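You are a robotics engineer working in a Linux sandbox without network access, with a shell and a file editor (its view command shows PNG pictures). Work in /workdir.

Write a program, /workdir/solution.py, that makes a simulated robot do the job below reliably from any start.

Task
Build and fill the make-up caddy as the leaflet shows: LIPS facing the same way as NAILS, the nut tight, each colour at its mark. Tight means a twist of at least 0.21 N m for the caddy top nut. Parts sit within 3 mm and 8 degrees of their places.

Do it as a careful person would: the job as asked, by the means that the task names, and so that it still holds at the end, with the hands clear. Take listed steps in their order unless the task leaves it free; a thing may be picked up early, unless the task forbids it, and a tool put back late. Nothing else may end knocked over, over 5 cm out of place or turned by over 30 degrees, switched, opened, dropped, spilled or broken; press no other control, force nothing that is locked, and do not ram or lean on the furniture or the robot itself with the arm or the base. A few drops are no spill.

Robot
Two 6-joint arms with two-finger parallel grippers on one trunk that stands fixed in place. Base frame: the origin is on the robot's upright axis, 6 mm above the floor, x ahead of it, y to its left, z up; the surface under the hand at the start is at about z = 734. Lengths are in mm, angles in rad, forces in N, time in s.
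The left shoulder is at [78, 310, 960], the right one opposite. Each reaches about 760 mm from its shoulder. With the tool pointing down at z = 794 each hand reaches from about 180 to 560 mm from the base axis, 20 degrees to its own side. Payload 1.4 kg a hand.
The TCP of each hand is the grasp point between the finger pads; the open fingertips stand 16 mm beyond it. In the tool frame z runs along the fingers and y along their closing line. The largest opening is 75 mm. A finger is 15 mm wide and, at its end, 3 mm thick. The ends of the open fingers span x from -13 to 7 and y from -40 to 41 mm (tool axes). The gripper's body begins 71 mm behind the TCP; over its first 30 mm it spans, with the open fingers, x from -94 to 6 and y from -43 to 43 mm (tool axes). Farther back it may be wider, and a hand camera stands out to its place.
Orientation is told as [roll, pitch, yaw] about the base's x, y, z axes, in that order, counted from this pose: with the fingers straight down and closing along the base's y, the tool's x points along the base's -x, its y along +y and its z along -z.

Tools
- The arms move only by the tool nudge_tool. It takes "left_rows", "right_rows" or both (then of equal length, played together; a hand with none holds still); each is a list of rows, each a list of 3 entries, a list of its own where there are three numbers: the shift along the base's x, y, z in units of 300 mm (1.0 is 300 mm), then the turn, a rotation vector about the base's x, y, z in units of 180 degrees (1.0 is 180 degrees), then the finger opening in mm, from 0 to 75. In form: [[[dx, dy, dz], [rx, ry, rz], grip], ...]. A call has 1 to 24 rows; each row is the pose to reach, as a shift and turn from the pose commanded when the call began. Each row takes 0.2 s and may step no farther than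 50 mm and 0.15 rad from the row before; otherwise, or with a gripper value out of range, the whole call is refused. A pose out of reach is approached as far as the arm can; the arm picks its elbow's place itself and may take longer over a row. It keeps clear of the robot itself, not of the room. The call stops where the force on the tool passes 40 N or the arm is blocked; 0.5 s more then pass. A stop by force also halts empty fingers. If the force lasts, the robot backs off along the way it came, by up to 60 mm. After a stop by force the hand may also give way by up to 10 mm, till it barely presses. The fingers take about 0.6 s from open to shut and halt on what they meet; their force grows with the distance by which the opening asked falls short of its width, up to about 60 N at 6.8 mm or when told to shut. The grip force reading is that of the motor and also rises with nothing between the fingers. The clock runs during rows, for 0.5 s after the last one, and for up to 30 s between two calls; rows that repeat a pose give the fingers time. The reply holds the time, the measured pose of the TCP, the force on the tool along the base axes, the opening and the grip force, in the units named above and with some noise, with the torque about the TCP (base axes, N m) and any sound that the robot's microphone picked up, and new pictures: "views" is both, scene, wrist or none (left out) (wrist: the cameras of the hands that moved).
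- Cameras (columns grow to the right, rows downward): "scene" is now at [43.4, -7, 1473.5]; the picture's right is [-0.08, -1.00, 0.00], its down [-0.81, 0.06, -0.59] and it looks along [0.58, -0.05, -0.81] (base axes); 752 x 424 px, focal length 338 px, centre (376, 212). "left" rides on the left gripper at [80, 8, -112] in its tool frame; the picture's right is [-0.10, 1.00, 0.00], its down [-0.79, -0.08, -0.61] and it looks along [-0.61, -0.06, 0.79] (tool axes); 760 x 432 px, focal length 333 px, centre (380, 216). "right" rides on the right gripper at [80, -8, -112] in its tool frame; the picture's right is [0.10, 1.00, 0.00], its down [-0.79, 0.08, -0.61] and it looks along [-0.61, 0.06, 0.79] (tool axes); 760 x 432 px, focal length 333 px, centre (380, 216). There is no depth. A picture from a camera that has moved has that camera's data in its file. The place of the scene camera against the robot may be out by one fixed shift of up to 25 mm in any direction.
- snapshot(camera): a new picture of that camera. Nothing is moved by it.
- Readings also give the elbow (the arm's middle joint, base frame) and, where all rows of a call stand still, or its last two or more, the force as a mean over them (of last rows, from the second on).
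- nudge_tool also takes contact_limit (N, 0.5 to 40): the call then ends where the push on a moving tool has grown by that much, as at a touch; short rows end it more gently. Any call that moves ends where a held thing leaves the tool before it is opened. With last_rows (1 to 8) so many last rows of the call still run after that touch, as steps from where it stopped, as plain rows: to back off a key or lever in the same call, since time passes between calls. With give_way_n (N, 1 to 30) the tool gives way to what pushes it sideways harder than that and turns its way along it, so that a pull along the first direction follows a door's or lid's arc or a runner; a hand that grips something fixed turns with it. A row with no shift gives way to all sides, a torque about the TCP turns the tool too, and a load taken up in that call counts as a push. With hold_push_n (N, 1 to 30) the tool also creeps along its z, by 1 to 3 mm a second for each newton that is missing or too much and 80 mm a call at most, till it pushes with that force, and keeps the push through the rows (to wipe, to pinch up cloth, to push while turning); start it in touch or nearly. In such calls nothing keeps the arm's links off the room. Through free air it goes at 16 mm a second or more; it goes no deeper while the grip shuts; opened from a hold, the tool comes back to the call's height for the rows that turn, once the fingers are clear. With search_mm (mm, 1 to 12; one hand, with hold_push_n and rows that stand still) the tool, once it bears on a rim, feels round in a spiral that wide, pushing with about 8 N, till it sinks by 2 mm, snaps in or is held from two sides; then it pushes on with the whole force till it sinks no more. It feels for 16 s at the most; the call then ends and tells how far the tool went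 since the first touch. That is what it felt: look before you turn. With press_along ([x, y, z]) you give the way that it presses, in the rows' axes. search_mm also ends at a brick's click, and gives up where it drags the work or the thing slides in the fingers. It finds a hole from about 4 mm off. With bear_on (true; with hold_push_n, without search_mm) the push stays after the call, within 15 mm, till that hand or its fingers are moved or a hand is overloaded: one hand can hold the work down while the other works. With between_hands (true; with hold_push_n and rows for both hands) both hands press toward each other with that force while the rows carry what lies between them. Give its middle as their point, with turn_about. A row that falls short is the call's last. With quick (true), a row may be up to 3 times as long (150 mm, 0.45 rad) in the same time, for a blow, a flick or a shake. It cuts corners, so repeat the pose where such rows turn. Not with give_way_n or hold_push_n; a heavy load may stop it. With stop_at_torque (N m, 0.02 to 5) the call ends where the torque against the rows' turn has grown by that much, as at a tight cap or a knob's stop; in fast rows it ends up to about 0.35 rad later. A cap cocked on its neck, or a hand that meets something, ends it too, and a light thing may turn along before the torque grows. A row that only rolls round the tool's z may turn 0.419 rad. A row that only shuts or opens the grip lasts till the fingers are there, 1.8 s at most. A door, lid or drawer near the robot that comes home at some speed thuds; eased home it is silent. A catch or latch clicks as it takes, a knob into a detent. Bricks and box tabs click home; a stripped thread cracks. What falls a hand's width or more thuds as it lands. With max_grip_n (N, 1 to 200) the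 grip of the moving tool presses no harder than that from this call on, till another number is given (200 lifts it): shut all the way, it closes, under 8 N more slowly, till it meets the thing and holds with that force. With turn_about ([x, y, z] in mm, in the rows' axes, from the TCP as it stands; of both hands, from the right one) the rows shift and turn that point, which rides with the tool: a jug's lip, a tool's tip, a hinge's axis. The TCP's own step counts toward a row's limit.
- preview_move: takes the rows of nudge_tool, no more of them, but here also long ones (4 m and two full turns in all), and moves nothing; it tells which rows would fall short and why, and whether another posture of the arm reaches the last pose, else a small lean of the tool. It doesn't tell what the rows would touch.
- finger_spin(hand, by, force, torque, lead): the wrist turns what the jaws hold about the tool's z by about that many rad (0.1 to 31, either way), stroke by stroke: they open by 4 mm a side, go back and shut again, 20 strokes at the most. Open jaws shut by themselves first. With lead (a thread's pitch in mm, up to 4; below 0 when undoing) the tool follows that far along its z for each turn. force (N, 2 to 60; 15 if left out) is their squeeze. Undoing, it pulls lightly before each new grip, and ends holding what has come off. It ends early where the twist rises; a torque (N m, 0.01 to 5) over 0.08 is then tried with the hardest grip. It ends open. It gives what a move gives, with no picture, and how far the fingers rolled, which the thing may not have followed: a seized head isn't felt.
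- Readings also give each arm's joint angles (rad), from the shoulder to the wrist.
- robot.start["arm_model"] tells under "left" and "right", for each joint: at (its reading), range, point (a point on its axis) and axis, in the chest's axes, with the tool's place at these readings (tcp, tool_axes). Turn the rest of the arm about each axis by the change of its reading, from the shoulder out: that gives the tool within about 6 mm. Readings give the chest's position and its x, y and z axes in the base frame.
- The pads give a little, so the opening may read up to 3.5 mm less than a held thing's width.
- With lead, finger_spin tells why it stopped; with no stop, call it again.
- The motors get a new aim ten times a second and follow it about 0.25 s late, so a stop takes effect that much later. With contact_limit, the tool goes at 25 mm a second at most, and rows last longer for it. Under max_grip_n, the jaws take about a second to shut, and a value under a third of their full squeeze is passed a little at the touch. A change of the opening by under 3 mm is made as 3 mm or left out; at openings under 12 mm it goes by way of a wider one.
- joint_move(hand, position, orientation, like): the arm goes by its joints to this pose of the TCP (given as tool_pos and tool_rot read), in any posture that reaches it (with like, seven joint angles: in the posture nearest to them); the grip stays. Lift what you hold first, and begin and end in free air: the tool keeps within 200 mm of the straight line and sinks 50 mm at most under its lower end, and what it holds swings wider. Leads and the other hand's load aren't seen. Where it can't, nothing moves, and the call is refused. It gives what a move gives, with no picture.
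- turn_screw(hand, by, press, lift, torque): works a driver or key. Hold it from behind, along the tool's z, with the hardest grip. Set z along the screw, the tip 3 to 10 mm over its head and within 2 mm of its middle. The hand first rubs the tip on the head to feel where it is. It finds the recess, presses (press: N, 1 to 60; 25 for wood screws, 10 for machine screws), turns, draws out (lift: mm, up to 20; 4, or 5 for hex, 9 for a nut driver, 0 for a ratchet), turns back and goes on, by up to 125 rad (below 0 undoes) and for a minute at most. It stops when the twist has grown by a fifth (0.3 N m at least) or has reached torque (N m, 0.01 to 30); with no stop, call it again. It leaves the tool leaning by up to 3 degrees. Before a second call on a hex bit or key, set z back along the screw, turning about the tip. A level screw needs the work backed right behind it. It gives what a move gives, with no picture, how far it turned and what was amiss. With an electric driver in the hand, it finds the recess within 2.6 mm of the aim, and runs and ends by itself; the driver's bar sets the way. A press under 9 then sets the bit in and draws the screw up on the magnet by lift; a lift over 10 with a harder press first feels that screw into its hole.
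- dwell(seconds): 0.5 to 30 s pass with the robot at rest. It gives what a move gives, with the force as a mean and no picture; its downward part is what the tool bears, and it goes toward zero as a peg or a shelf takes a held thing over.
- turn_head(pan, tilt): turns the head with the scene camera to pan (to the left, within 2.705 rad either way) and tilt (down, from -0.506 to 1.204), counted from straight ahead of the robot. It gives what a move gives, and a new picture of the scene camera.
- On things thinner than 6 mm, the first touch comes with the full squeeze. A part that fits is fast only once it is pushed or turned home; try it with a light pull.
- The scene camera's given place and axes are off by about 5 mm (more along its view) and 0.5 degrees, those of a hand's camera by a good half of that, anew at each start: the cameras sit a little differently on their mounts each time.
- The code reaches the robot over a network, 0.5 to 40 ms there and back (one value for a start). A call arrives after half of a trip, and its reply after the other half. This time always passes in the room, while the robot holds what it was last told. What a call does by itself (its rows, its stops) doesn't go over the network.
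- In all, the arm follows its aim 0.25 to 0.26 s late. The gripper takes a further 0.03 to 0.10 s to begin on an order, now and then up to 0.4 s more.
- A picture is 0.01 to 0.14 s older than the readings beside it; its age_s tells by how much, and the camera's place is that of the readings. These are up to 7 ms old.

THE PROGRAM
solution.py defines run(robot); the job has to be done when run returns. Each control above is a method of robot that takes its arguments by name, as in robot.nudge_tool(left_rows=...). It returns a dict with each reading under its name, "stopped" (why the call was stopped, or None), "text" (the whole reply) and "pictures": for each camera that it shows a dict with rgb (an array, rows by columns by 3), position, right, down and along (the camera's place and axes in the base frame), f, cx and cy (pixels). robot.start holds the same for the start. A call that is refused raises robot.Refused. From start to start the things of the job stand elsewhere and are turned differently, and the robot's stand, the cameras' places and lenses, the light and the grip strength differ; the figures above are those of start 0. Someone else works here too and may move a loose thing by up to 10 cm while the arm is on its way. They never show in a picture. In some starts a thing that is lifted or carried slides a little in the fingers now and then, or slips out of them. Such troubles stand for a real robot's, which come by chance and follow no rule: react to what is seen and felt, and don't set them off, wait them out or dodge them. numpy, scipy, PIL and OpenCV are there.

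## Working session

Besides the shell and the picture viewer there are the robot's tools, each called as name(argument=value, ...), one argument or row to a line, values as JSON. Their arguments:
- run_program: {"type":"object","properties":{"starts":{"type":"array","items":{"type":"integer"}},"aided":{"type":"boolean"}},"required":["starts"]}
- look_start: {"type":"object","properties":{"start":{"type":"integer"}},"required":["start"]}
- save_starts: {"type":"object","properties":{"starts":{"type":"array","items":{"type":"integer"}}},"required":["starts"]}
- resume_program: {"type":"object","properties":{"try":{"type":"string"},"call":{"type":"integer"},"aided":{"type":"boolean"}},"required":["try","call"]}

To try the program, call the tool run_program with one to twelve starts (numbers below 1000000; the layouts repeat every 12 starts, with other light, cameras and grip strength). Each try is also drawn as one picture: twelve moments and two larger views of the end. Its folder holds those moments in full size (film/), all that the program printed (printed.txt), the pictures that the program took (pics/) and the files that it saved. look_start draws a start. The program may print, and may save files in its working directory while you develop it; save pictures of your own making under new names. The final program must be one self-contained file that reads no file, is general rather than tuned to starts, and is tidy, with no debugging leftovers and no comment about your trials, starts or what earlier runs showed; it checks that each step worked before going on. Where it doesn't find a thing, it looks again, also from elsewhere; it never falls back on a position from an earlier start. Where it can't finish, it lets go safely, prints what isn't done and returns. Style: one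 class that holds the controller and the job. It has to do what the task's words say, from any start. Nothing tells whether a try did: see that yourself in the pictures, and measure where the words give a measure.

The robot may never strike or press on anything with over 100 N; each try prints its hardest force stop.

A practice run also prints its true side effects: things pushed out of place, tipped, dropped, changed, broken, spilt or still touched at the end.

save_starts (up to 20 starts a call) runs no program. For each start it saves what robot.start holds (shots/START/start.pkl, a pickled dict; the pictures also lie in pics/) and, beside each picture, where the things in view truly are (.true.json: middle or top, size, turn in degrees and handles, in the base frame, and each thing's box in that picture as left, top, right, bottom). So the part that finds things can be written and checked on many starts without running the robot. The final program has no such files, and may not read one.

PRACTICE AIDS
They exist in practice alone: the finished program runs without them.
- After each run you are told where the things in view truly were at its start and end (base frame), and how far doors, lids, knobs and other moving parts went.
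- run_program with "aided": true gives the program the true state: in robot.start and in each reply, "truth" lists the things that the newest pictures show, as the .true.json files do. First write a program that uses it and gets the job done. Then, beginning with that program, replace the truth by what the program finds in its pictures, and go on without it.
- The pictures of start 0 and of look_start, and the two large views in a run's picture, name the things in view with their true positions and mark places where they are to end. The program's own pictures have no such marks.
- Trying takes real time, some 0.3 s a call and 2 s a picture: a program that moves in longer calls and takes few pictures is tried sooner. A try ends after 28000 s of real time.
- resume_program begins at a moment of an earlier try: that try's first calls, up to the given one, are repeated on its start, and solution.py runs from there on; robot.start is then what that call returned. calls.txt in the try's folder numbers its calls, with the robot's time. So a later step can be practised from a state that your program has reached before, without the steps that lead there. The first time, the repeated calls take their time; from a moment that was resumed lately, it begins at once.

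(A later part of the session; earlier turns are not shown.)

```bash
cd /workdir; sed -n 130,220p dev/src/p1.py; cat dev/src/p2.py
```

```text
             ((-60, 0, 245), Y, 1), ((0, 0, 74), X, -side), ((0, 0, 0), Y, 1))
    pose, points, axes = IDENTITY, [], []
    for (offset, axis, sense), angle in zip(links, q):
        pose = pose @ shift(*offset) @ turn(axis, sense * angle)
        points.append(pose[:3, 3])
        axes.append(sense * pose[:3, axis])
    return pose @ shift(44, -166.3 * side) @ turn(X, side * QUARTER), np.array(points), np.array(axes)


def arm_jacobian(side, q):
    _, points, axes = arm_chain(side, q)
    return np.c_[np.cross(points, axes), axes].T


def arm_joints(side, pose):
    """The joint angles for a tool pose, or None if it is too far."""
    wrist = pose[:3, 3] - 44 * pose[:3, X] - 166.3 * pose[:3, Z]
    heading = math.atan2(wrist[Y], wrist[X])
    local = turn(Z, -heading) @ pose
    swing = math.acos(min(1.0, max(-1.0, -side * local[Y, Z])))
    pitch = math.atan2(local[X, Z], local[Z, Z]) % (2 * math.pi)
    out = math.hypot(wrist[X], wrist[Y]) - 20 - 74 * math.sin(pitch)
    up = wrist[Z] - 74 * math.cos(pitch)
    cosine = (out ** 2 + up ** 2 - UPPER_ARM ** 2 - FOREARM ** 2) / (2 * UPPER_ARM * FOREARM)
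    if abs(cosine) > 1:
        return None
    bend = math.acos(cosine)
    shoulder = math.atan2(out, up) - math.atan2(FOREARM * math.sin(bend), UPPER_ARM + FOREARM * cosine)
    elbow = bend + FOREARM_BEND
    x = (turn(X, side * swing) @ turn(Y, -pitch) @ local)[:3, X]
    return np.array([-side * heading, shoulder, elbow, pitch - shoulder - elbow, swing,
                     math.atan2(-x[Z], x[X])])


def arm_sag(side, q):
    """How far the arm's weight bends each joint beyond its reading."""
    tool, points, axes = arm_chain(side, q)
    centres = np.vstack([(points[:-1] + points[1:]) / 2, apply(tool, np.array([-34, 0, -96]))])
    outer = np.triu(np.ones((6, 6))) * LINK_MASS
    lever = outer @ centres - outer.sum(1)[:, None] * points
    return JOINT_FLEX * 9.81e-3 * (lever[:, X] * axes[:, Y] - lever[:, Y] * axes[:, X])


def read_joints(reply, name):
    """The joint readings, sharpened by the finer readings of the tool's and the elbow's place."""
    side = SIDES[name]
    q = np.array(reply[name + "_joint angles"], float)[[0, 1, 3, 4, 5, 6]]
    tool, points, axes = arm_chain(side, q)
    origin = shoulder_pose(side)[:3, 3]
    rotation = Rotation.from_euler("xyz", reply[name + "_tool_rot"]).as_matrix() @ DOWN[:3, :3]
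    slope = np.vstack([np.eye(6) / 0.001, np.cross(axes, tool[:3, 3] - points).T / 0.1, axes.T / 0.001,
                       np.cross(axes, points[2] - points).T * (np.arange(6) < 2) / 0.1])
    miss = np.r_[np.zeros(6), (reply[name + "_tool_pos"] - origin - tool[:3, 3]) / 0.1,
                 Rotation.from_matrix(rotation @ tool[:3, :3].T).as_rotvec() / 0.001,
                 (reply[name + "_elbow"] - origin - points[2]) / 0.1]
    return q + np.linalg.lstsq(slope, miss, rcond=None)[0]


def pointing(point, yaw, tilt=0.0):
    """A tool pose at point, its fingers tilted from straight down toward the heading yaw."""
    return shift(*point) @ turn(Z, yaw) @ turn(Y, -tilt) @ DOWN


def camera_pose(picture):
    pose = shift(*picture["position"])
    u, _, v = np.linalg.svd(np.array([picture["right"], picture["down"], picture["along"]]).T)
    pose[:3, :3] = u @ v
    return pose


def finger_section(z):
    """A finger's back edge (its front edge is at x = 7) and its thickness at this z of the tool."""
    return (np.interp(z, [-60, -36, 0, 16], [-94, -51, -18.5, -4]),
            np.interp(z, [-56, -12, 16], [27, 7.6, 3]))


@lru_cache(maxsize=None)
def hand_balls(side, gap):
    """The hand as balls [x, y, z, radius] in the tool's frame, from the fingertips back."""
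    balls = []
    for z in (16, 11, 6, 0, -7, -15, -24, -34, -45):
        back, thickness = finger_section(z)
        for x, y, sign in product(np.linspace(back, 7, 2 + int((7 - back) / 10)), (0, thickness), (1, -1)):
            balls.append((x, sign * (gap / 2 + y), z, 0))
    half = max(48, gap / 2 + 27) - 10
    balls += [(x, y, z, 10) for x, y, z in product(np.linspace(-84, -3, 5), np.linspace(-half, half, 6),
                                                   (-62, -80, -98))]
    balls += [(-44, 0, z, 45) for z in (-125, -165)]
    balls += [(89, 8 * side, -123, 22), (60, 8 * side, -135, 16), (30, 8 * side, -130, 16)]
    return np.array(balls)


# ---------------------------------------------------------------- the things
# Each has its origin in the middle of its foot. NAILS and LIPS face -y; a divider's low end is +x.

BASE_TOP, POST_TOP, STUD_TOP = 22.2, 106.5, 123.4
TIER_TOP, TRAY_FLOOR, RAIL_TOP, NUT_GRIP = 17.7, 5.5, 18.0, 22.0
SLOT_FLOOR, VARNISH_FLOOR, TIER_SEAT, NUT_SEAT, LIPSTICK_FLOOR = 9.0, 9.2, 93.8, 111.3, 4.8
THREAD_START, MOST_STROKES = 8.7, 40  # a nut that stays higher over its seat has not caught the thread
BITING_TWIST, TIGHT_TWIST, FULL_TWIST = 0.11, 0.32, 0.39  # N m on the nut as read, with the wrist's friction
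# How a part enters its seat, corner first: the seat's depth, and along its x and y the corner's
# place, how far short of the walls it comes down, its dip in degrees and the push toward the walls.
ENTRIES = {"divider": (BASE_TOP - SLOT_FLOOR, (36, 3), (4.5, 1), (7, 0), (1.8, 1.3)),
           "varnish": (BASE_TOP - VARNISH_FLOOR, (15, 15), (3.5, 3.5), (10, 10), (1.6, 1.6)),
           "lipstick": (TIER_TOP - LIPSTICK_FLOOR, (10, 10), (2.5, 2.5), (9, 9), (1.6, 1.6)),
           "tier": (STUD_TOP - TIER_SEAT, (0, 0), (0, 0), (0, 0), (0, 0)),
           "nut": (STUD_TOP - NUT_SEAT, (0, 0), (0, 0), (0, 0), (0, 0))}
# How a fallen part is gripped: its width, the openings to come with, the places of the fingertips
# along its z, how far they reach past its middle, the hand's best slant to that z, and a cost
# that is high if it must be gripped anew.
LOW_GRIPS = {"divider": [(72, (75,), (22, 12), (1.0, -0.5, -2), 100, 20)],
             "varnish": [(15.5, (42,), (55,), (9.5, 7.5, 4), 56, 0), (30, (46, 39), (29, 16), (3, -3, -8), 56, 20)],
             "lipstick": [(20, (36, 28), (55, 37, 19), (6, 3, -3), 56, 0)],
             "nut": [(27.5, (44, 36), (15, 10), (9, 6.5), 56, 20)]}
FLAT_ALONG = {"divider": Y, "tier": Z}
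VARNISH_POCKETS = {"green": (70, 68), "blue": (-70, 68), "yellow": (70, -68), "teal": (-70, -68)}
LIPSTICK_POCKETS = {"brown": (40, 29), "purple": (0, 29), "red": (-40, 29),
                    "orange": (40, -29), "pink": (0, -29), "beige": (-40, -29)}
# Hue and its tolerance in degrees, then the ranges of saturation and of brightness (table = 1).
COLOURS = {"wood": (36, 14, 0.14, 0.85, 0.12, 9), "brass": (42, 14, 0.3, 1.1, 0.1, 9),
           "tray": (205, 180, -1, 0.5, 0.05, 0.8), "green": (120, 35, 0.2, 1.1, 0.08, 9),
           "blue": (222, 18, 0.3, 1.1, 0.08, 9), "yellow": (51, 12, 0.35, 1.1, 0.2, 9),
           "teal": (178, 20, 0.25, 1.1, 0.1, 9), "brown": (15, 14, 0.18, 1.1, 0.06, 0.9),
           "purple": (280, 25, 0.25, 1.1, 0.1, 9), "red": (0, 11, 0.5, 1.1, 0.15, 9),
           "orange": (26, 16, 0.5, 1.1, 0.25, 9), "pink": (335, 17, 0.18, 0.75, 0.25, 9),
           "beige": (29, 16, 0.1, 0.55, 0.3, 9)}
# Hue, saturation and brightness of the lipsticks' sides, which tell the similar ones apart.
LIPSTICK_TINTS = {"brown": (12, 0.62, 0.2), "purple": (276, 0.58, 0.41), "red": (0, 0.74, 0.55),
                  "orange": (18, 0.79, 0.62), "pink": (343, 0.46, 0.75), "beige": (25, 0.4, 0.7)}
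MARK_TINTS = dict(LIPSTICK_TINTS, green=(112, 0.5, 0.6), blue=(223, 0.6, 0.7), yellow=(50, 0.7, 0.9),
                  teal=(181, 0.6, 0.7))


def rectangle(width, depth, x=0.0, y=0.0):
    return np.array([[1, 1], [-1, 1], [-1, -1], [1, -1]]) * [width / 2, depth / 2] + [x, y]


def ring(radius, x=0.0, y=0.0, corners=16):
    angles = np.arange(corners) * 2 * math.pi / corners
    return np.c_[x + radius * np.cos(angles), y + radius * np.sin(angles)]


def rounded(width, depth, radius):
    centres = rectangle(width - 2 * radius, depth - 2 * radius)
    return np.vstack([np.roll(ring(radius, *c), -4 * k, 0)[:5] for k, c in enumerate(centres)])


def level(polygon, z):
    return np.c_[polygon, np.full(len(polygon), z)]


def solid(low, high, bevel=0.0, foot=1.0, painted=3):
    """A convex body between two polygons, grown by bevel.

    foot weighs the lower polygon's edges; painted counts which of sides, top and foot have the thing's colour.
    """
    low_next, high_next = np.roll(low, -1, 0), np.roll(high, -1, 0)
    sides, up = unit(np.cross(low_next - low, high - low)), unit(high.mean(0) - low.mean(0))
    edges, skin = [], []
    for i, side in enumerate(sides):
        edges += [(low[i], high[i], sides[i - 1], side, bevel, 1.0),
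                  (high[i], high_next[i], up, side, bevel, 1.0),
                  (low[i], low_next[i], -up, side, bevel, foot)]
        for a, b in product((0.25, 0.75), (0.2, 0.5, 0.8)) if len(low) < 6 else [(0.5, 0.3 + i % 2 * 0.4)]:
            below, above = low[i] + a * (low_next[i] - low[i]), high[i] + a * (high_next[i] - high[i])
            skin += [np.r_[below + b * (above - below) + bevel * side, side],
                     np.r_[above + b * (high.mean(0) - above) + bevel * up, up],
                     np.r_[below + b * (low.mean(0) - below) - bevel * up, -up]][:painted]
    normals, corners = np.vstack([sides, up, -up]), np.vstack([low, high])
    offsets = (normals * np.vstack([low, high[0], low[0]])).sum(1) + bevel
    body = Record(normals=normals, offsets=offsets, centre=corners.mean(0),
                  radius=norm(corners - corners.mean(0), axis=1).max() + 2 * bevel)
    return edges, skin, [body]


def prism(polygon, bottom, top, **options):
    return solid(level(polygon, bottom), level(polygon, top), **options)


def drawing(polygon, z, weight=1.0, normal=UP):
    """A closed line on a level face."""
    points = level(polygon, z)
    return [(a, b, normal, normal, 0.0, weight) for a, b in zip(points, np.roll(points, -1, 0))], [], []


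def edge_samples(edges, step):
    rows = []
    for a, b, first, second, bevel, weight in edges:
        count = max(1, int(norm(b - a) / step)) if weight else 0
        rows += [np.r_[a + (b - a) * (i + 0.5) / count, (b - a) / count, first, second, bevel, weight]
                 for i in range(count)]
    rows = np.array(rows, np.float32)
    cosine = (rows[:, 6:9] * rows[:, 9:12]).sum(1)
    return Record(points=rows[:, :3], along=rows[:, 3:6], first=rows[:, 6:9], second=rows[:, 9:12],
                  bevel=rows[:, 12:13], weight=rows[:, 13], sharp=(cosine < 0.85) | (cosine > 0.9999))


def make_shape(pieces, step, boxes=(), turns=1, spots=()):
    """boxes (x, y, width, depth, bottom, top) bound it; its outline repeats turns times round z."""
    edges, skin, bodies = (sum((piece[k] for piece in pieces), []) for k in range(3))
    fine, skin = edge_samples(edges, step), np.reshape(skin, (-1, 6))
    for body in bodies:
        skin = skin[((skin[:, :3] + 3 * skin[:, 3:]) @ body.normals.T - body.offsets).max(1) > 1]
    low, high = (fine.points - fine.bevel).min(0), (fine.points + fine.bevel).max(0)
    boxes = np.array([(x, y, (a + b) / 2, w / 2, d / 2, (b - a) / 2) for x, y, w, d, a, b in boxes])
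    return Record(fine=fine, coarse=edge_samples(edges, 3.5 * step), skin=skin,
                  bodies=bodies, boxes=boxes, turns=turns, spots=spots, size=float(norm(high - low)),
                  centre=bodies[0].centre if bodies else (low + high) / 2)


def base_shape():
    spots = [(colour, (np.sign(x) * 33.63, np.sign(y) * 73.5, BASE_TOP))
             for colour, (x, y) in VARNISH_POCKETS.items()]
    pieces = [prism(rounded(210, 200, 11.8), 2.6, BASE_TOP, foot=0.3),
              prism(rectangle(8.2, 8.2), BASE_TOP, POST_TOP - 1.9, bevel=1.9, foot=0, painted=0),
              prism(ring(3.85, corners=12), POST_TOP, STUD_TOP, foot=0, painted=0)]
    pieces += [drawing(rectangle(31.29, 31.29, *at), BASE_TOP) for at in VARNISH_POCKETS.values()]
    pieces += [drawing(ring(8, *at[:2], corners=12), BASE_TOP, 0.5) for _, at in spots]
    for at in (50, -50):
        pieces += [drawing(rectangle(72.8, 6.55, x=at), BASE_TOP), drawing(rectangle(6.55, 72.8, y=at), BASE_TOP)]
    return make_shape(pieces, 5, [(0, 0, 210, 200, 0, BASE_TOP), (0, 0, 12, 12, 0, STUD_TOP)], 2, spots)


def tier_shape():
    spots = [(colour, (x, np.sign(y) * 44.7, TIER_TOP)) for colour, (x, y) in LIPSTICK_POCKETS.items()]
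    pieces = [prism(rounded(120.7, 100.5, 8.5), 0.33, TIER_TOP, foot=0.5),
              drawing(rectangle(12.23, 12.23), TIER_TOP)]
    pieces += [drawing(rectangle(20.67, 20.67, *at), TIER_TOP) for at in LIPSTICK_POCKETS.values()]
    pieces += [drawing(rectangle(21.5, 5.7, *at[:2]), TIER_TOP, 0.2) for _, at in spots]
    return make_shape(pieces, 3.3, [(0, 0, 120, 100, 0, 18)], 2, spots)


def divider_shape():
    face = np.array([[-35, 0, 1], [35, 0, 1], [35, 0, 39.27], [-3.1, 0, 83.7], [-35, 0, 83.7]])
    steps = [(-17, 0, 38, 6, 0, 85), (7, 0, 10, 6, 0, 76), (18, 0, 12, 6, 0, 64), (30, 0, 12, 6, 0, 50)]
    return make_shape([solid(face + [0, 2.22, 0], face - [0, 2.22, 0], bevel=0.97)], 2.5, steps)


def varnish_shape():
    return make_shape([prism(rectangle(23.6, 23.6), 3.2, 37.2, bevel=3.2),
                       solid(level(ring(8.25), 42), level(ring(7), 74.07), foot=0.5, painted=0)],
                      2.2, [(0, 0, 30, 30, 0, 41), (0, 0, 15, 15, 0, 74)], 4)


def lipstick_shape():
    band = [(*apply(side, np.array([[10.1, -8, z], [10.1, 8, z]])), side[:3, X], side[:3, X], 0.0, 0.6)
            for side in (turn(Z, k * QUARTER) for k in range(4)) for z in (26.5, 30.5)]
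    return make_shape([prism(rectangle(16.6, 16.6), 1.7, 72.5, bevel=1.7, foot=0.7, painted=1), (band, [], [])],
                      2.2, [(0, 0, 20, 20, 0, 74.2)], 4)


def nut_shape():
    return make_shape([prism(ring(13.2, corners=24), 6, 25.4, bevel=0.56, foot=0.5),
                       drawing(ring(4.3, corners=12), 1.3, 2.5, -UP)], 2.5, [(0, 0, 27, 27, 0, 26)], 24)


def tray_shape(width=229, depth=270):
    boxes = [(0, 0, width, depth, 0, TRAY_FLOOR)]
    for sign in (1, -1):
        boxes += [(sign * (width / 2 - 4), 0, 8, depth, 0, 16), (0, sign * (depth / 2 - 4), width, 8, 0, 16)]
    edges, skin, _ = prism(rounded(width, depth, 14), 5, 16)
    shape = make_shape([(edges, [point for point in skin if point[5] > 0.9], [])], 6, boxes, 2)
    shape.bodies = [prism(rectangle(w, d, x, y), bottom, top)[2][0] for x, y, w, d, bottom, top in boxes[1:]]
    return shape


def finger_shape(gap, camera_y):
    """The edges of the fingers that the hand's camera sees."""
    front = np.array([[6.54, 3.45, 12], [6.62, 5, 3], [6.48, 6.5, -5], [6.86, 7.61, -12], [6.86, 10.59, -19],
                      [6.9, 14.32, -28], [6.95, 17.63, -36], [6.88, 21.06, -44]])
    back = np.array([[-9.5, 0, 10], [-18.31, 0.08, 0], [-29.51, 0.94, -12], [-40.42, 1.68, -24],
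                     [-50.21, 2.18, -36]])
    tip = np.array([[7, 0.2, 15.05], [7, 2.2, 15.05]])
    edges = []
    for sign in (1, -1):
        for line, weight in ((front, 1), (tip, 3), (back, gap / 2 - sign * camera_y > 8)):
            line = (line + [0, gap / 2, 0]) * [1, sign, 1]
            edges += [(a, b, -UP, -UP, 0.0, weight) for a, b in zip(line, line[1:])]
    shape = make_shape([(edges, [], [])], 2.5)
    shape.coarse = shape.fine
    return shape


def entry_pose(kind, signs, height, back=0.0, dip=0.0):
    """A part's pose over its seat, by shares set back from the corner with these signs and dipped to it."""
    corner, margin, angles = np.array(ENTRIES[kind][1:4]) * signs
    dipped = turn_about(np.r_[corner, 0], dip * DEG * np.array([-angles[Y], angles[X], 0]))
    return shift(*-back * margin, height) @ dipped


def resting(shape, attitude):
    """An attitude of a shape, raised so that it rests on z = 0."""
    lowest = shape.boxes[:, :3] @ attitude[Z, :3] - shape.boxes[:, 3:] @ np.abs(attitude[Z, :3])
    return shift(z=-lowest.min()) @ attitude


def lying(kind):
    """The attitudes of a part that lies on a side, its top toward +x."""
    sides = {"divider": (1, 3)}.get(kind, range(4)) if kind in LOW_GRIPS else ()
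    return [turn(Y, QUARTER) @ turn(Z, k * QUARTER) for k in sides]


def attitudes(kind):
    """The attitudes in which a thing can come to rest and which look different."""
    if kind == "divider":
        return [IDENTITY, *lying(kind), turn(Y, -QUARTER), turn(Y, 130.6 * DEG)]
    return [IDENTITY, *lying(kind)[:1]] + [DOWN] * (kind in ("lipstick", "nut"))


def has_fallen(pose):
    return tilt_of(pose) > 35 * DEG


def is_snug(grasp):
    return grasp.width > 70


@lru_cache(maxsize=None)
def low_grasps(kind):
    """The ways to hold a part with the very fingertips, so that it can be taken while it lies or is upside down."""
    tip, ways = np.array([[7, 0, 15.5], [-4, 0, 16]]), []
    bottle = gather_boxes([(IDENTITY, varnish_shape().boxes[:1])])
    for width, openings, places, depths, slant, cost in LOW_GRIPS[kind]:
        tilts = np.arange(-48, 53, 4) * DEG
        for side, place, depth, yaw, tilt in product(lying(kind), places, depths, (0, math.pi), tilts):
            corners = apply(pointing((0, 0, 0), yaw, tilt), tip)
            pose = inverse(side) @ pointing((place - corners[:, X].mean(), 0, -depth - corners[:, Z].min()), yaw, tilt)
            if width > 16 or box_distance(bottle, pose, hand_balls(1, 15)) > 4:
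                extra = (depths[0] - depth) / 1.5 + (places[0] - place) / 10
                extra += abs(tilt_of(pose @ DOWN) / DEG - slant) / 15
                ways += [Record(pose=pose, width=width, opening=opening, cost=cost + extra + 3 * rank)
                         for rank, opening in enumerate(openings)]
    if kind == "nut":
        ways += [Record(pose=shift(z=30) @ DOWN @ way.pose, width=way.width, opening=40, cost=22 + way.cost)
                 for way in grasps(kind)]
    return ways


def second_grasps(hold):
    """The grasps by a divider's faces that are left free by a hand which holds it by its edges."""
    balls = hand_balls(0, 75)
    hand = gather_boxes([(hold, np.c_[balls[:, :3], 4 + 0.8 * balls[:, [3, 3, 3]]])])
    return (grasp for grasp in grasps("divider")[::2] if box_distance(hand, grasp.pose, hand_balls(0, 36), 12) > 11)


def can_pass(grasp):
    return is_snug(grasp) and any(second_grasps(grasp.pose))


def tier_grasps():
    """The tier is wider than the hand opens, so the fingertips go into its pockets and grip what is between."""
    walls = [(0, 0, 0, 37.4, 0)]
    for a in (1, -1):
        walls += [(0, 29 * a, 90, 59.4, 0.7), (40 * a, 0, 0, 37.4, 3)]
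        for b in (1, -1):
            walls += [(40 * a, 44.8 * b, 0, 10.9, 5), (55.3 * a, 29 * b, 90, 10.0, 5)]
    ways = []
    for (x, y, along, width, cost), yaw, tilt in product(walls, (0, 180), range(0, 61, 5)):
        depth = np.interp(tilt, [0, 30, 45, 60], [7.5, 9.5, 9.5, 7])
        tip = pointing((depth * math.tan(tilt * DEG) - 8.3, 0, TIER_TOP - depth), 0, tilt * DEG)
        ways.append(Record(pose=shift(x, y) @ turn(Z, (along + yaw) * DEG) @ tip @ shift(-7, 0, -15.5),
                           width=width, opening=width + 14, cost=cost + abs(tilt - 15) / 20))
    return ways


@lru_cache(maxsize=None)
def grasps(kind):
    """The ways to hold a thing: the tool's pose in its frame, the width, the opening to come with, a cost."""
    quarters = range(0, 360, 90)
    if kind == "base":
        table = [((0, 0, z), yaw, tilt, 12, 40, (z - 55) / 25 + abs(tilt - 15) / 40)
                 for z, yaw, tilt in product((55, 75, 104, 113), quarters, range(0, 61, 10))]
    elif kind == "divider":
        table = [((x, 0, z), yaw, tilt, 6.2, 24, abs(x + 12) / 20 + abs(tilt - 15) / 25)
                 for (x, z), yaw, tilt in product(((-20, 71), (-12, 70), (-4, 68), (5, 60)), (0, 180), range(0, 46, 5))]
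    elif kind == "varnish":
        table = [((0, 0, 64.5), yaw, tilt, 15, 42, abs(tilt - 20) / 20)
                 for yaw, tilt in product(range(0, 360, 10), range(10, 61, 5))]
    elif kind == "lipstick":
        table = [((0, 0, 59), yaw, tilt, 20, 40, abs(tilt - 25) / 20)
                 for yaw, tilt in product(quarters, range(10, 61, 5))]
    elif kind == "nut":
        table = [((0, 0, NUT_GRIP), yaw, tilt, 27.5, 52, tilt / 8)
                 for yaw, tilt in product(range(0, 360, 15), range(0, 41, 5))]
    else:
        return tier_grasps()
    return [Record(pose=pointing(point, yaw * DEG, tilt * DEG) @ shift(2 if kind == "nut" else 4), width=width,
                   opening=opening, cost=cost) for point, yaw, tilt, width, opening, cost in table]
```

```bash
cd /workdir; cat dev/src/p5.py
```

```text
    # ------------------------------------------------------------ finding

    def survey_table(self):
        """Raises the hands out of the scene camera's view, and finds the base and the trays with it."""
        large = [self.base] + self.trays
        for arm in self.arms:
            self.play(arm, self.ramp(arm, arm.command, np.r_[-arm.side * arm.rest, RAISED], 45))
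        for pan, tilt in ((0, 1.0), (-0.3, 0.95), (0.3, 0.95), (0, 0.8), (0, 1.15)):
            picture = self.robot.turn_head(pan=pan, tilt=tilt)["pictures"]["scene"]
            self.put(self.scene, None, camera_pose(picture), spread([12, 12, 14, 0.01, 0.01, 0.01]))
            view = self.picture()
            for thing in sorted(large, key=lambda thing: not thing.found):
                thing.area = (self.place_of(self.base), 450) if self.base.found else (np.array([500.0, 0, 740]), 700)
                if not (thing.found and self.sees(view, thing)):
                    self.hunt(view, thing, 0.74)
            self.trays.sort(key=lambda tray: -self.place_of(tray)[Y])
            if all(thing.found for thing in large):
                return
        raise RuntimeError("the base or a tray was not found")

    @staticmethod
    def is_certain(thing):
        """Whether a thing was seen well twice, and which of its ends is which."""
        return thing.found and thing.sightings >= 2 and thing.ends > 12

    def search(self, arm, things):
        """Looks round the things' area, and then farther afield, till each is certain."""
        views = [(0, 0, 220, 0), (0, 0, 200, 45), (0, 0, 200, -45), (-70, 0, 170, 25), (-70, 0, 170, -25),
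                 (70, 0, 170, 25), (70, 0, 170, -25), (0, 0, 170, 80), (0, 0, 170, -80), (0, 110, 220, 10),
                 (0, -110, 220, -10), (-140, 0, 220, 0), (0, 0, 260, 30), (0, 0, 260, -30)]
        self.engage(arm)
        if not arm.held:
            self.grip(arm, 75)
        for count, (x, y, distance, yaw) in enumerate(views):
            wanted = [thing for thing in things if not self.is_certain(thing)]
            if not wanted:
                break
            for thing in wanted:
                thing.area = thing.area[0], min(thing.area[1] + 25 * (count > 2), 330)
            middle = self.place_of(things[0]) if len(things) == 1 and things[0].found else wanted[0].area[0]
            point = np.r_[middle[:2] + [x, y], self.place_of(self.table)[Z] + 40]
            if self.point_at(arm, point, distance, yaw * DEG):
                self.look(arm)
        return all(thing.found for thing in things)

    def calibrate_arm(self, arm):
        """Learns an arm's errors from looking at the base from several sides."""
        middle = self.place_of(self.base) + BASE_TOP * UP
        self.engage(arm)
        self.point_at(arm, middle, 260)
        self.calibrate_camera(arm)
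        good = 0
        for distance, yaw in ((260, 0), (210, 50), (210, -50), (300, 25), (300, -25), (350, 0)):
            if good < 3 and self.point_at(arm, middle, distance, yaw * DEG):
                good += self.sees(self.picture(arm), self.base)
        if not good:
            raise RuntimeError(f"the {arm.name} hand's camera does not find the base")

    def name_lipsticks(self):
        """Gives each lipstick the colour that suits it best beside the others."""
        tints = np.float32([[np.median(thing.tints or [np.ones(3)], axis=0) for thing in self.lipsticks]])
        seen, typical = cv2.cvtColor(tints, cv2.COLOR_RGB2HSV)[0][:, None], np.array(list(LIPSTICK_TINTS.values()))
        cost = (np.abs(wrap(seen[..., 0] - typical[:, 0], 360)) / 8 + np.abs(seen[..., 1] - typical[:, 1]) / 0.12
                + np.abs(np.log(seen[..., 2] / typical[:, 2])) / 0.35)
        for thing, column in zip(self.lipsticks, linear_sum_assignment(cost)[1]):
            thing.colour = list(LIPSTICK_TINTS)[column]
            thing.name = f"{thing.colour} lipstick"

    def survey(self):
        self.survey_table()
        loads = [self.dividers + [self.tier, self.nut], self.lipsticks + self.varnishes]
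        for arm, tray in zip(self.arms, self.trays):
            self.fences.append(fences(self.pose(tray), arm.side))
            arm.rest = arm.side * max(arm.side * arm.rest, arm.side * self.heading(arm, self.place_of(tray)))
        for arm, tray, things in list(zip(self.arms, self.trays, loads))[::-1]:
            self.calibrate_arm(arm)
            for thing in things:
                thing.area = self.place_of(tray), 200 if thing is self.tier else 160
            if not self.search(arm, things):
                raise RuntimeError("not found: " + ", ".join(thing.name for thing in things if not thing.found))
            self.put(tray, self.table, self.on_table(self.pose(tray)), spread(np.zeros(6)))
        for thing in self.things:
            thing.area = self.place_of(thing), 170
        self.name_lipsticks()

    # ------------------------------------------------------------ planning

    def effort(self, arm, pose, boxes, opening):
        """What speaks against a tool pose: joints near their ends, and little room round the hand."""
        q = None if pose is None else self.solve(arm, pose)
        if q is None or norm(pose[:2, 3] - self.other(arm).shoulder.pose[:2, 3]) < 285:
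            return math.inf
        room = box_distance(boxes, pose, hand_balls(arm.side, round(opening)), 14)
        strain = np.maximum(0, 1 - np.minimum(q - JOINT_RANGE[0], JOINT_RANGE[1] - q) / 0.4)
        return 3 * strain @ strain + ((14 - room) / 6) ** 2 if room > 1.5 else math.inf

    def grasp_pose(self, arm, thing, exact, margin=0.1):
        """The tool's pose nearest to the exact one of a grasp, and the lean between them."""
        pose = self.leaned(arm, exact, margin=margin, most=9 if thing.kind in ("divider", "tier") else 0)
        return pose, 0.0 if pose is None else norm(to_twist(inverse(exact) @ pose)[3:])

    def best_roll(self, arm, pose, boxes):
        """The wide open hand, rolled about the fingertip that had better come down first, as (cost, side, pose)."""
        ways, body = [], hand_balls(arm.side, 75)[FINGERTIPS:]
        for side in (1, -1):
            tip, outward = apply(pose, np.array([0, 37.5 * side, 15])), side * pose[:3, Y]
            rolled = turn_about(tip, 0.14 * np.cross(UP, outward)) @ pose
            wide = shift(*4 * outward + 2 * UP) @ rolled
            room = min(box_distance(boxes, each, body, 14) for each in (wide, pose))
            ways.append((self.effort(arm, wide, boxes, 75) + (14 - room) ** 2 / 20, side, rolled))
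        return min(ways)

    def picks(self, thing, at=None, gone=()):
        """The ways to pick a thing up where it is (or at a pose), as (cost, arm, grasp), the best first."""
        boxes, at, ways = self.obstacles(without=[thing, *gone]), self.pose(thing) if at is None else at, []
        own = gather_boxes([(IDENTITY, thing.shape.boxes)])
        options = grasps(thing.kind) + (low_grasps(thing.kind) if has_fallen(at) and thing.kind in LOW_GRIPS else [])
        near = [arm for arm in self.arms if norm(at[:2, 3] - arm.shoulder.pose[:2, 3]) < 730]
        for arm, grasp in product(near, options):
            pose, lean = self.grasp_pose(arm, thing, at @ grasp.pose)
            cost = grasp.cost + lean / (2 * DEG) + self.effort(arm, pose, boxes, grasp.opening)
            if is_snug(grasp) and cost < math.inf:
                cost += self.best_roll(arm, pose, boxes)[0]
            shut = hand_balls(arm.side, round(grasp.width + 2))
            if (cost < math.inf and box_distance(own, grasp.pose, shut[shut[:, 3] > 0]) > 5
                    and box_distance(boxes, pose, shut) > 0.5):
                cost += sum(used is arm and np.trace(inverse(hold) @ grasp.pose) > 3.8 for used, hold in thing.misses)
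                ways.append((cost, arm, grasp))
        return sorted(ways, key=lambda way: way[0])

    def plan(self, picks, goals, boxes, entering=None):
        """The cheapest pick that can also be set down at one of the goals, or led into it as a kind of part."""
        best = Record(cost=math.inf)
        for cost, arm, grasp in picks:
            if cost >= best.cost:
                break
            for number, goal in enumerate(goals):
                total = cost + self.effort(arm, goal @ grasp.pose, boxes, grasp.width + 8)
                if total < best.cost and entering:
                    total += self.corners(arm, entering, goal, grasp.pose, grasp.width, boxes)[0][0]
                if total < best.cost and self.solve(arm, shift(z=35) @ goal @ grasp.pose, 0.1) is not None:
                    best = Record(cost=total, arm=arm, grasp=grasp, goal=number)
        return best

    def corners(self, arm, kind, goal, hold, width, boxes):
        """The corners of a seat that a part can be led into, as (cost, signs), the handiest first."""
        depth, ways = ENTRIES[kind][0], [(20.0, (0, 0))]
        for signs in product((1, -1), repeat=2) if any(ENTRIES[kind][1]) else [(0, 0)]:
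            cost = sum(self.effort(arm, goal @ entry_pose(kind, signs, height, back, 1) @ hold, boxes, width)
                       for height, back in ((depth - 6, 0), (depth + 32, 1)))
            ways.append((cost / 4 + 6 * (kind == "divider" and signs[X] < 0), signs))
        ways = sorted(way for way in ways if way[0] < math.inf)
        return ways[:-1] or ways

    def list_steps(self):
        """The leaflet's steps. Seats are the equally good poses of a part on its holder."""
        def step(thing, holder, seat):
            seats = [seat @ turn(Z, 2 * math.pi * k / thing.shape.turns) for k in range(thing.shape.turns)]
            return Record(thing=thing, holder=holder, seats=[seat] if thing is self.tier else seats, done=False)

        named = {thing.name: thing for thing in self.things}
        self.dividers.sort(key=lambda thing: self.place_of(thing)[X])
        return ([step(thing, self.base, turn(Z, k * QUARTER) @ shift(50, 0, SLOT_FLOOR))
                 for k, thing in zip((0, 2, 1, 3), self.dividers)]
                + [step(named[colour + " varnish"], self.base, shift(*at, VARNISH_FLOOR))
                   for colour, at in VARNISH_POCKETS.items()]
                + [step(self.tier, self.base, shift(z=TIER_SEAT)), step(self.nut, self.base, shift(z=NUT_SEAT))]
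                + [step(named[colour + " lipstick"], self.tier, shift(*at, LIPSTICK_FLOOR))
                   for colour, at in LIPSTICK_POCKETS.items()])

    def work_route(self):
        """The base's route to a place near both shoulders with room to turn, or None if it is well placed."""
        boxes = self.obstacles(without=self.riders(self.base))
        disc = np.c_[level(ring(141, corners=48), 12), np.zeros(48)]
        left, right = (arm.shoulder.pose[:2, 3] for arm in self.arms)

        def cost(place, margin=11.0):
            room = box_distance(boxes, self.pose(self.table) @ shift(*place), disc)
            return (max(norm(place - left) + 40, norm(place - right)) + 1.2 * max(0, 345 - place[X])
                    + 5 * max(0, 300 - place[X]) + 100 * max(0.0, margin - room))

        here = self.place_of(self.base)[:2]
        for place in sorted(np.array(list(product(range(270, 500, 10), range(-300, 301, 10)))), key=cost):
            if cost(here, 2.0) < cost(place) + 35:
                break
            route = self.drag_route(place)
            if route is not None:
                return route
        return None

    def best_turn(self, steps):
        """The turn of the base that suits these steps best, the first above all."""
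        now, riders, options = self.pose(self.base), self.riders(self.base), []
        parts = [step.thing for step in steps]
        picks = [self.picks(thing, gone=parts[:k]) for k, thing in enumerate(parts)]
        for angle in np.arange(-180, 180, 15) * DEG:
            pose = now @ turn(Z, angle)
            groups = [(pose @ self.relative(self.base, thing), thing.shape.boxes) for thing in riders]
            moved, costs = list(riders), []
            for step, ways in zip(steps, picks):
                holder = pose @ shift(z=TIER_SEAT if step.holder is self.tier else 0)
                moved.append(step.thing)
                boxes = self.obstacles(without=moved, extra=groups)
                way = self.plan(ways, [holder @ seat for seat in step.seats], boxes, step.thing.kind)
                costs.append(min(way.cost - ways[0][0], 9) if ways else 0)
                groups.append((holder @ step.seats[0], step.thing.shape.boxes))
            options.append((sum(costs) + costs[0] + 100 * (costs[0] > AWKWARD) + 1.5 * abs(angle), angle))
        return min(options)[1]
```

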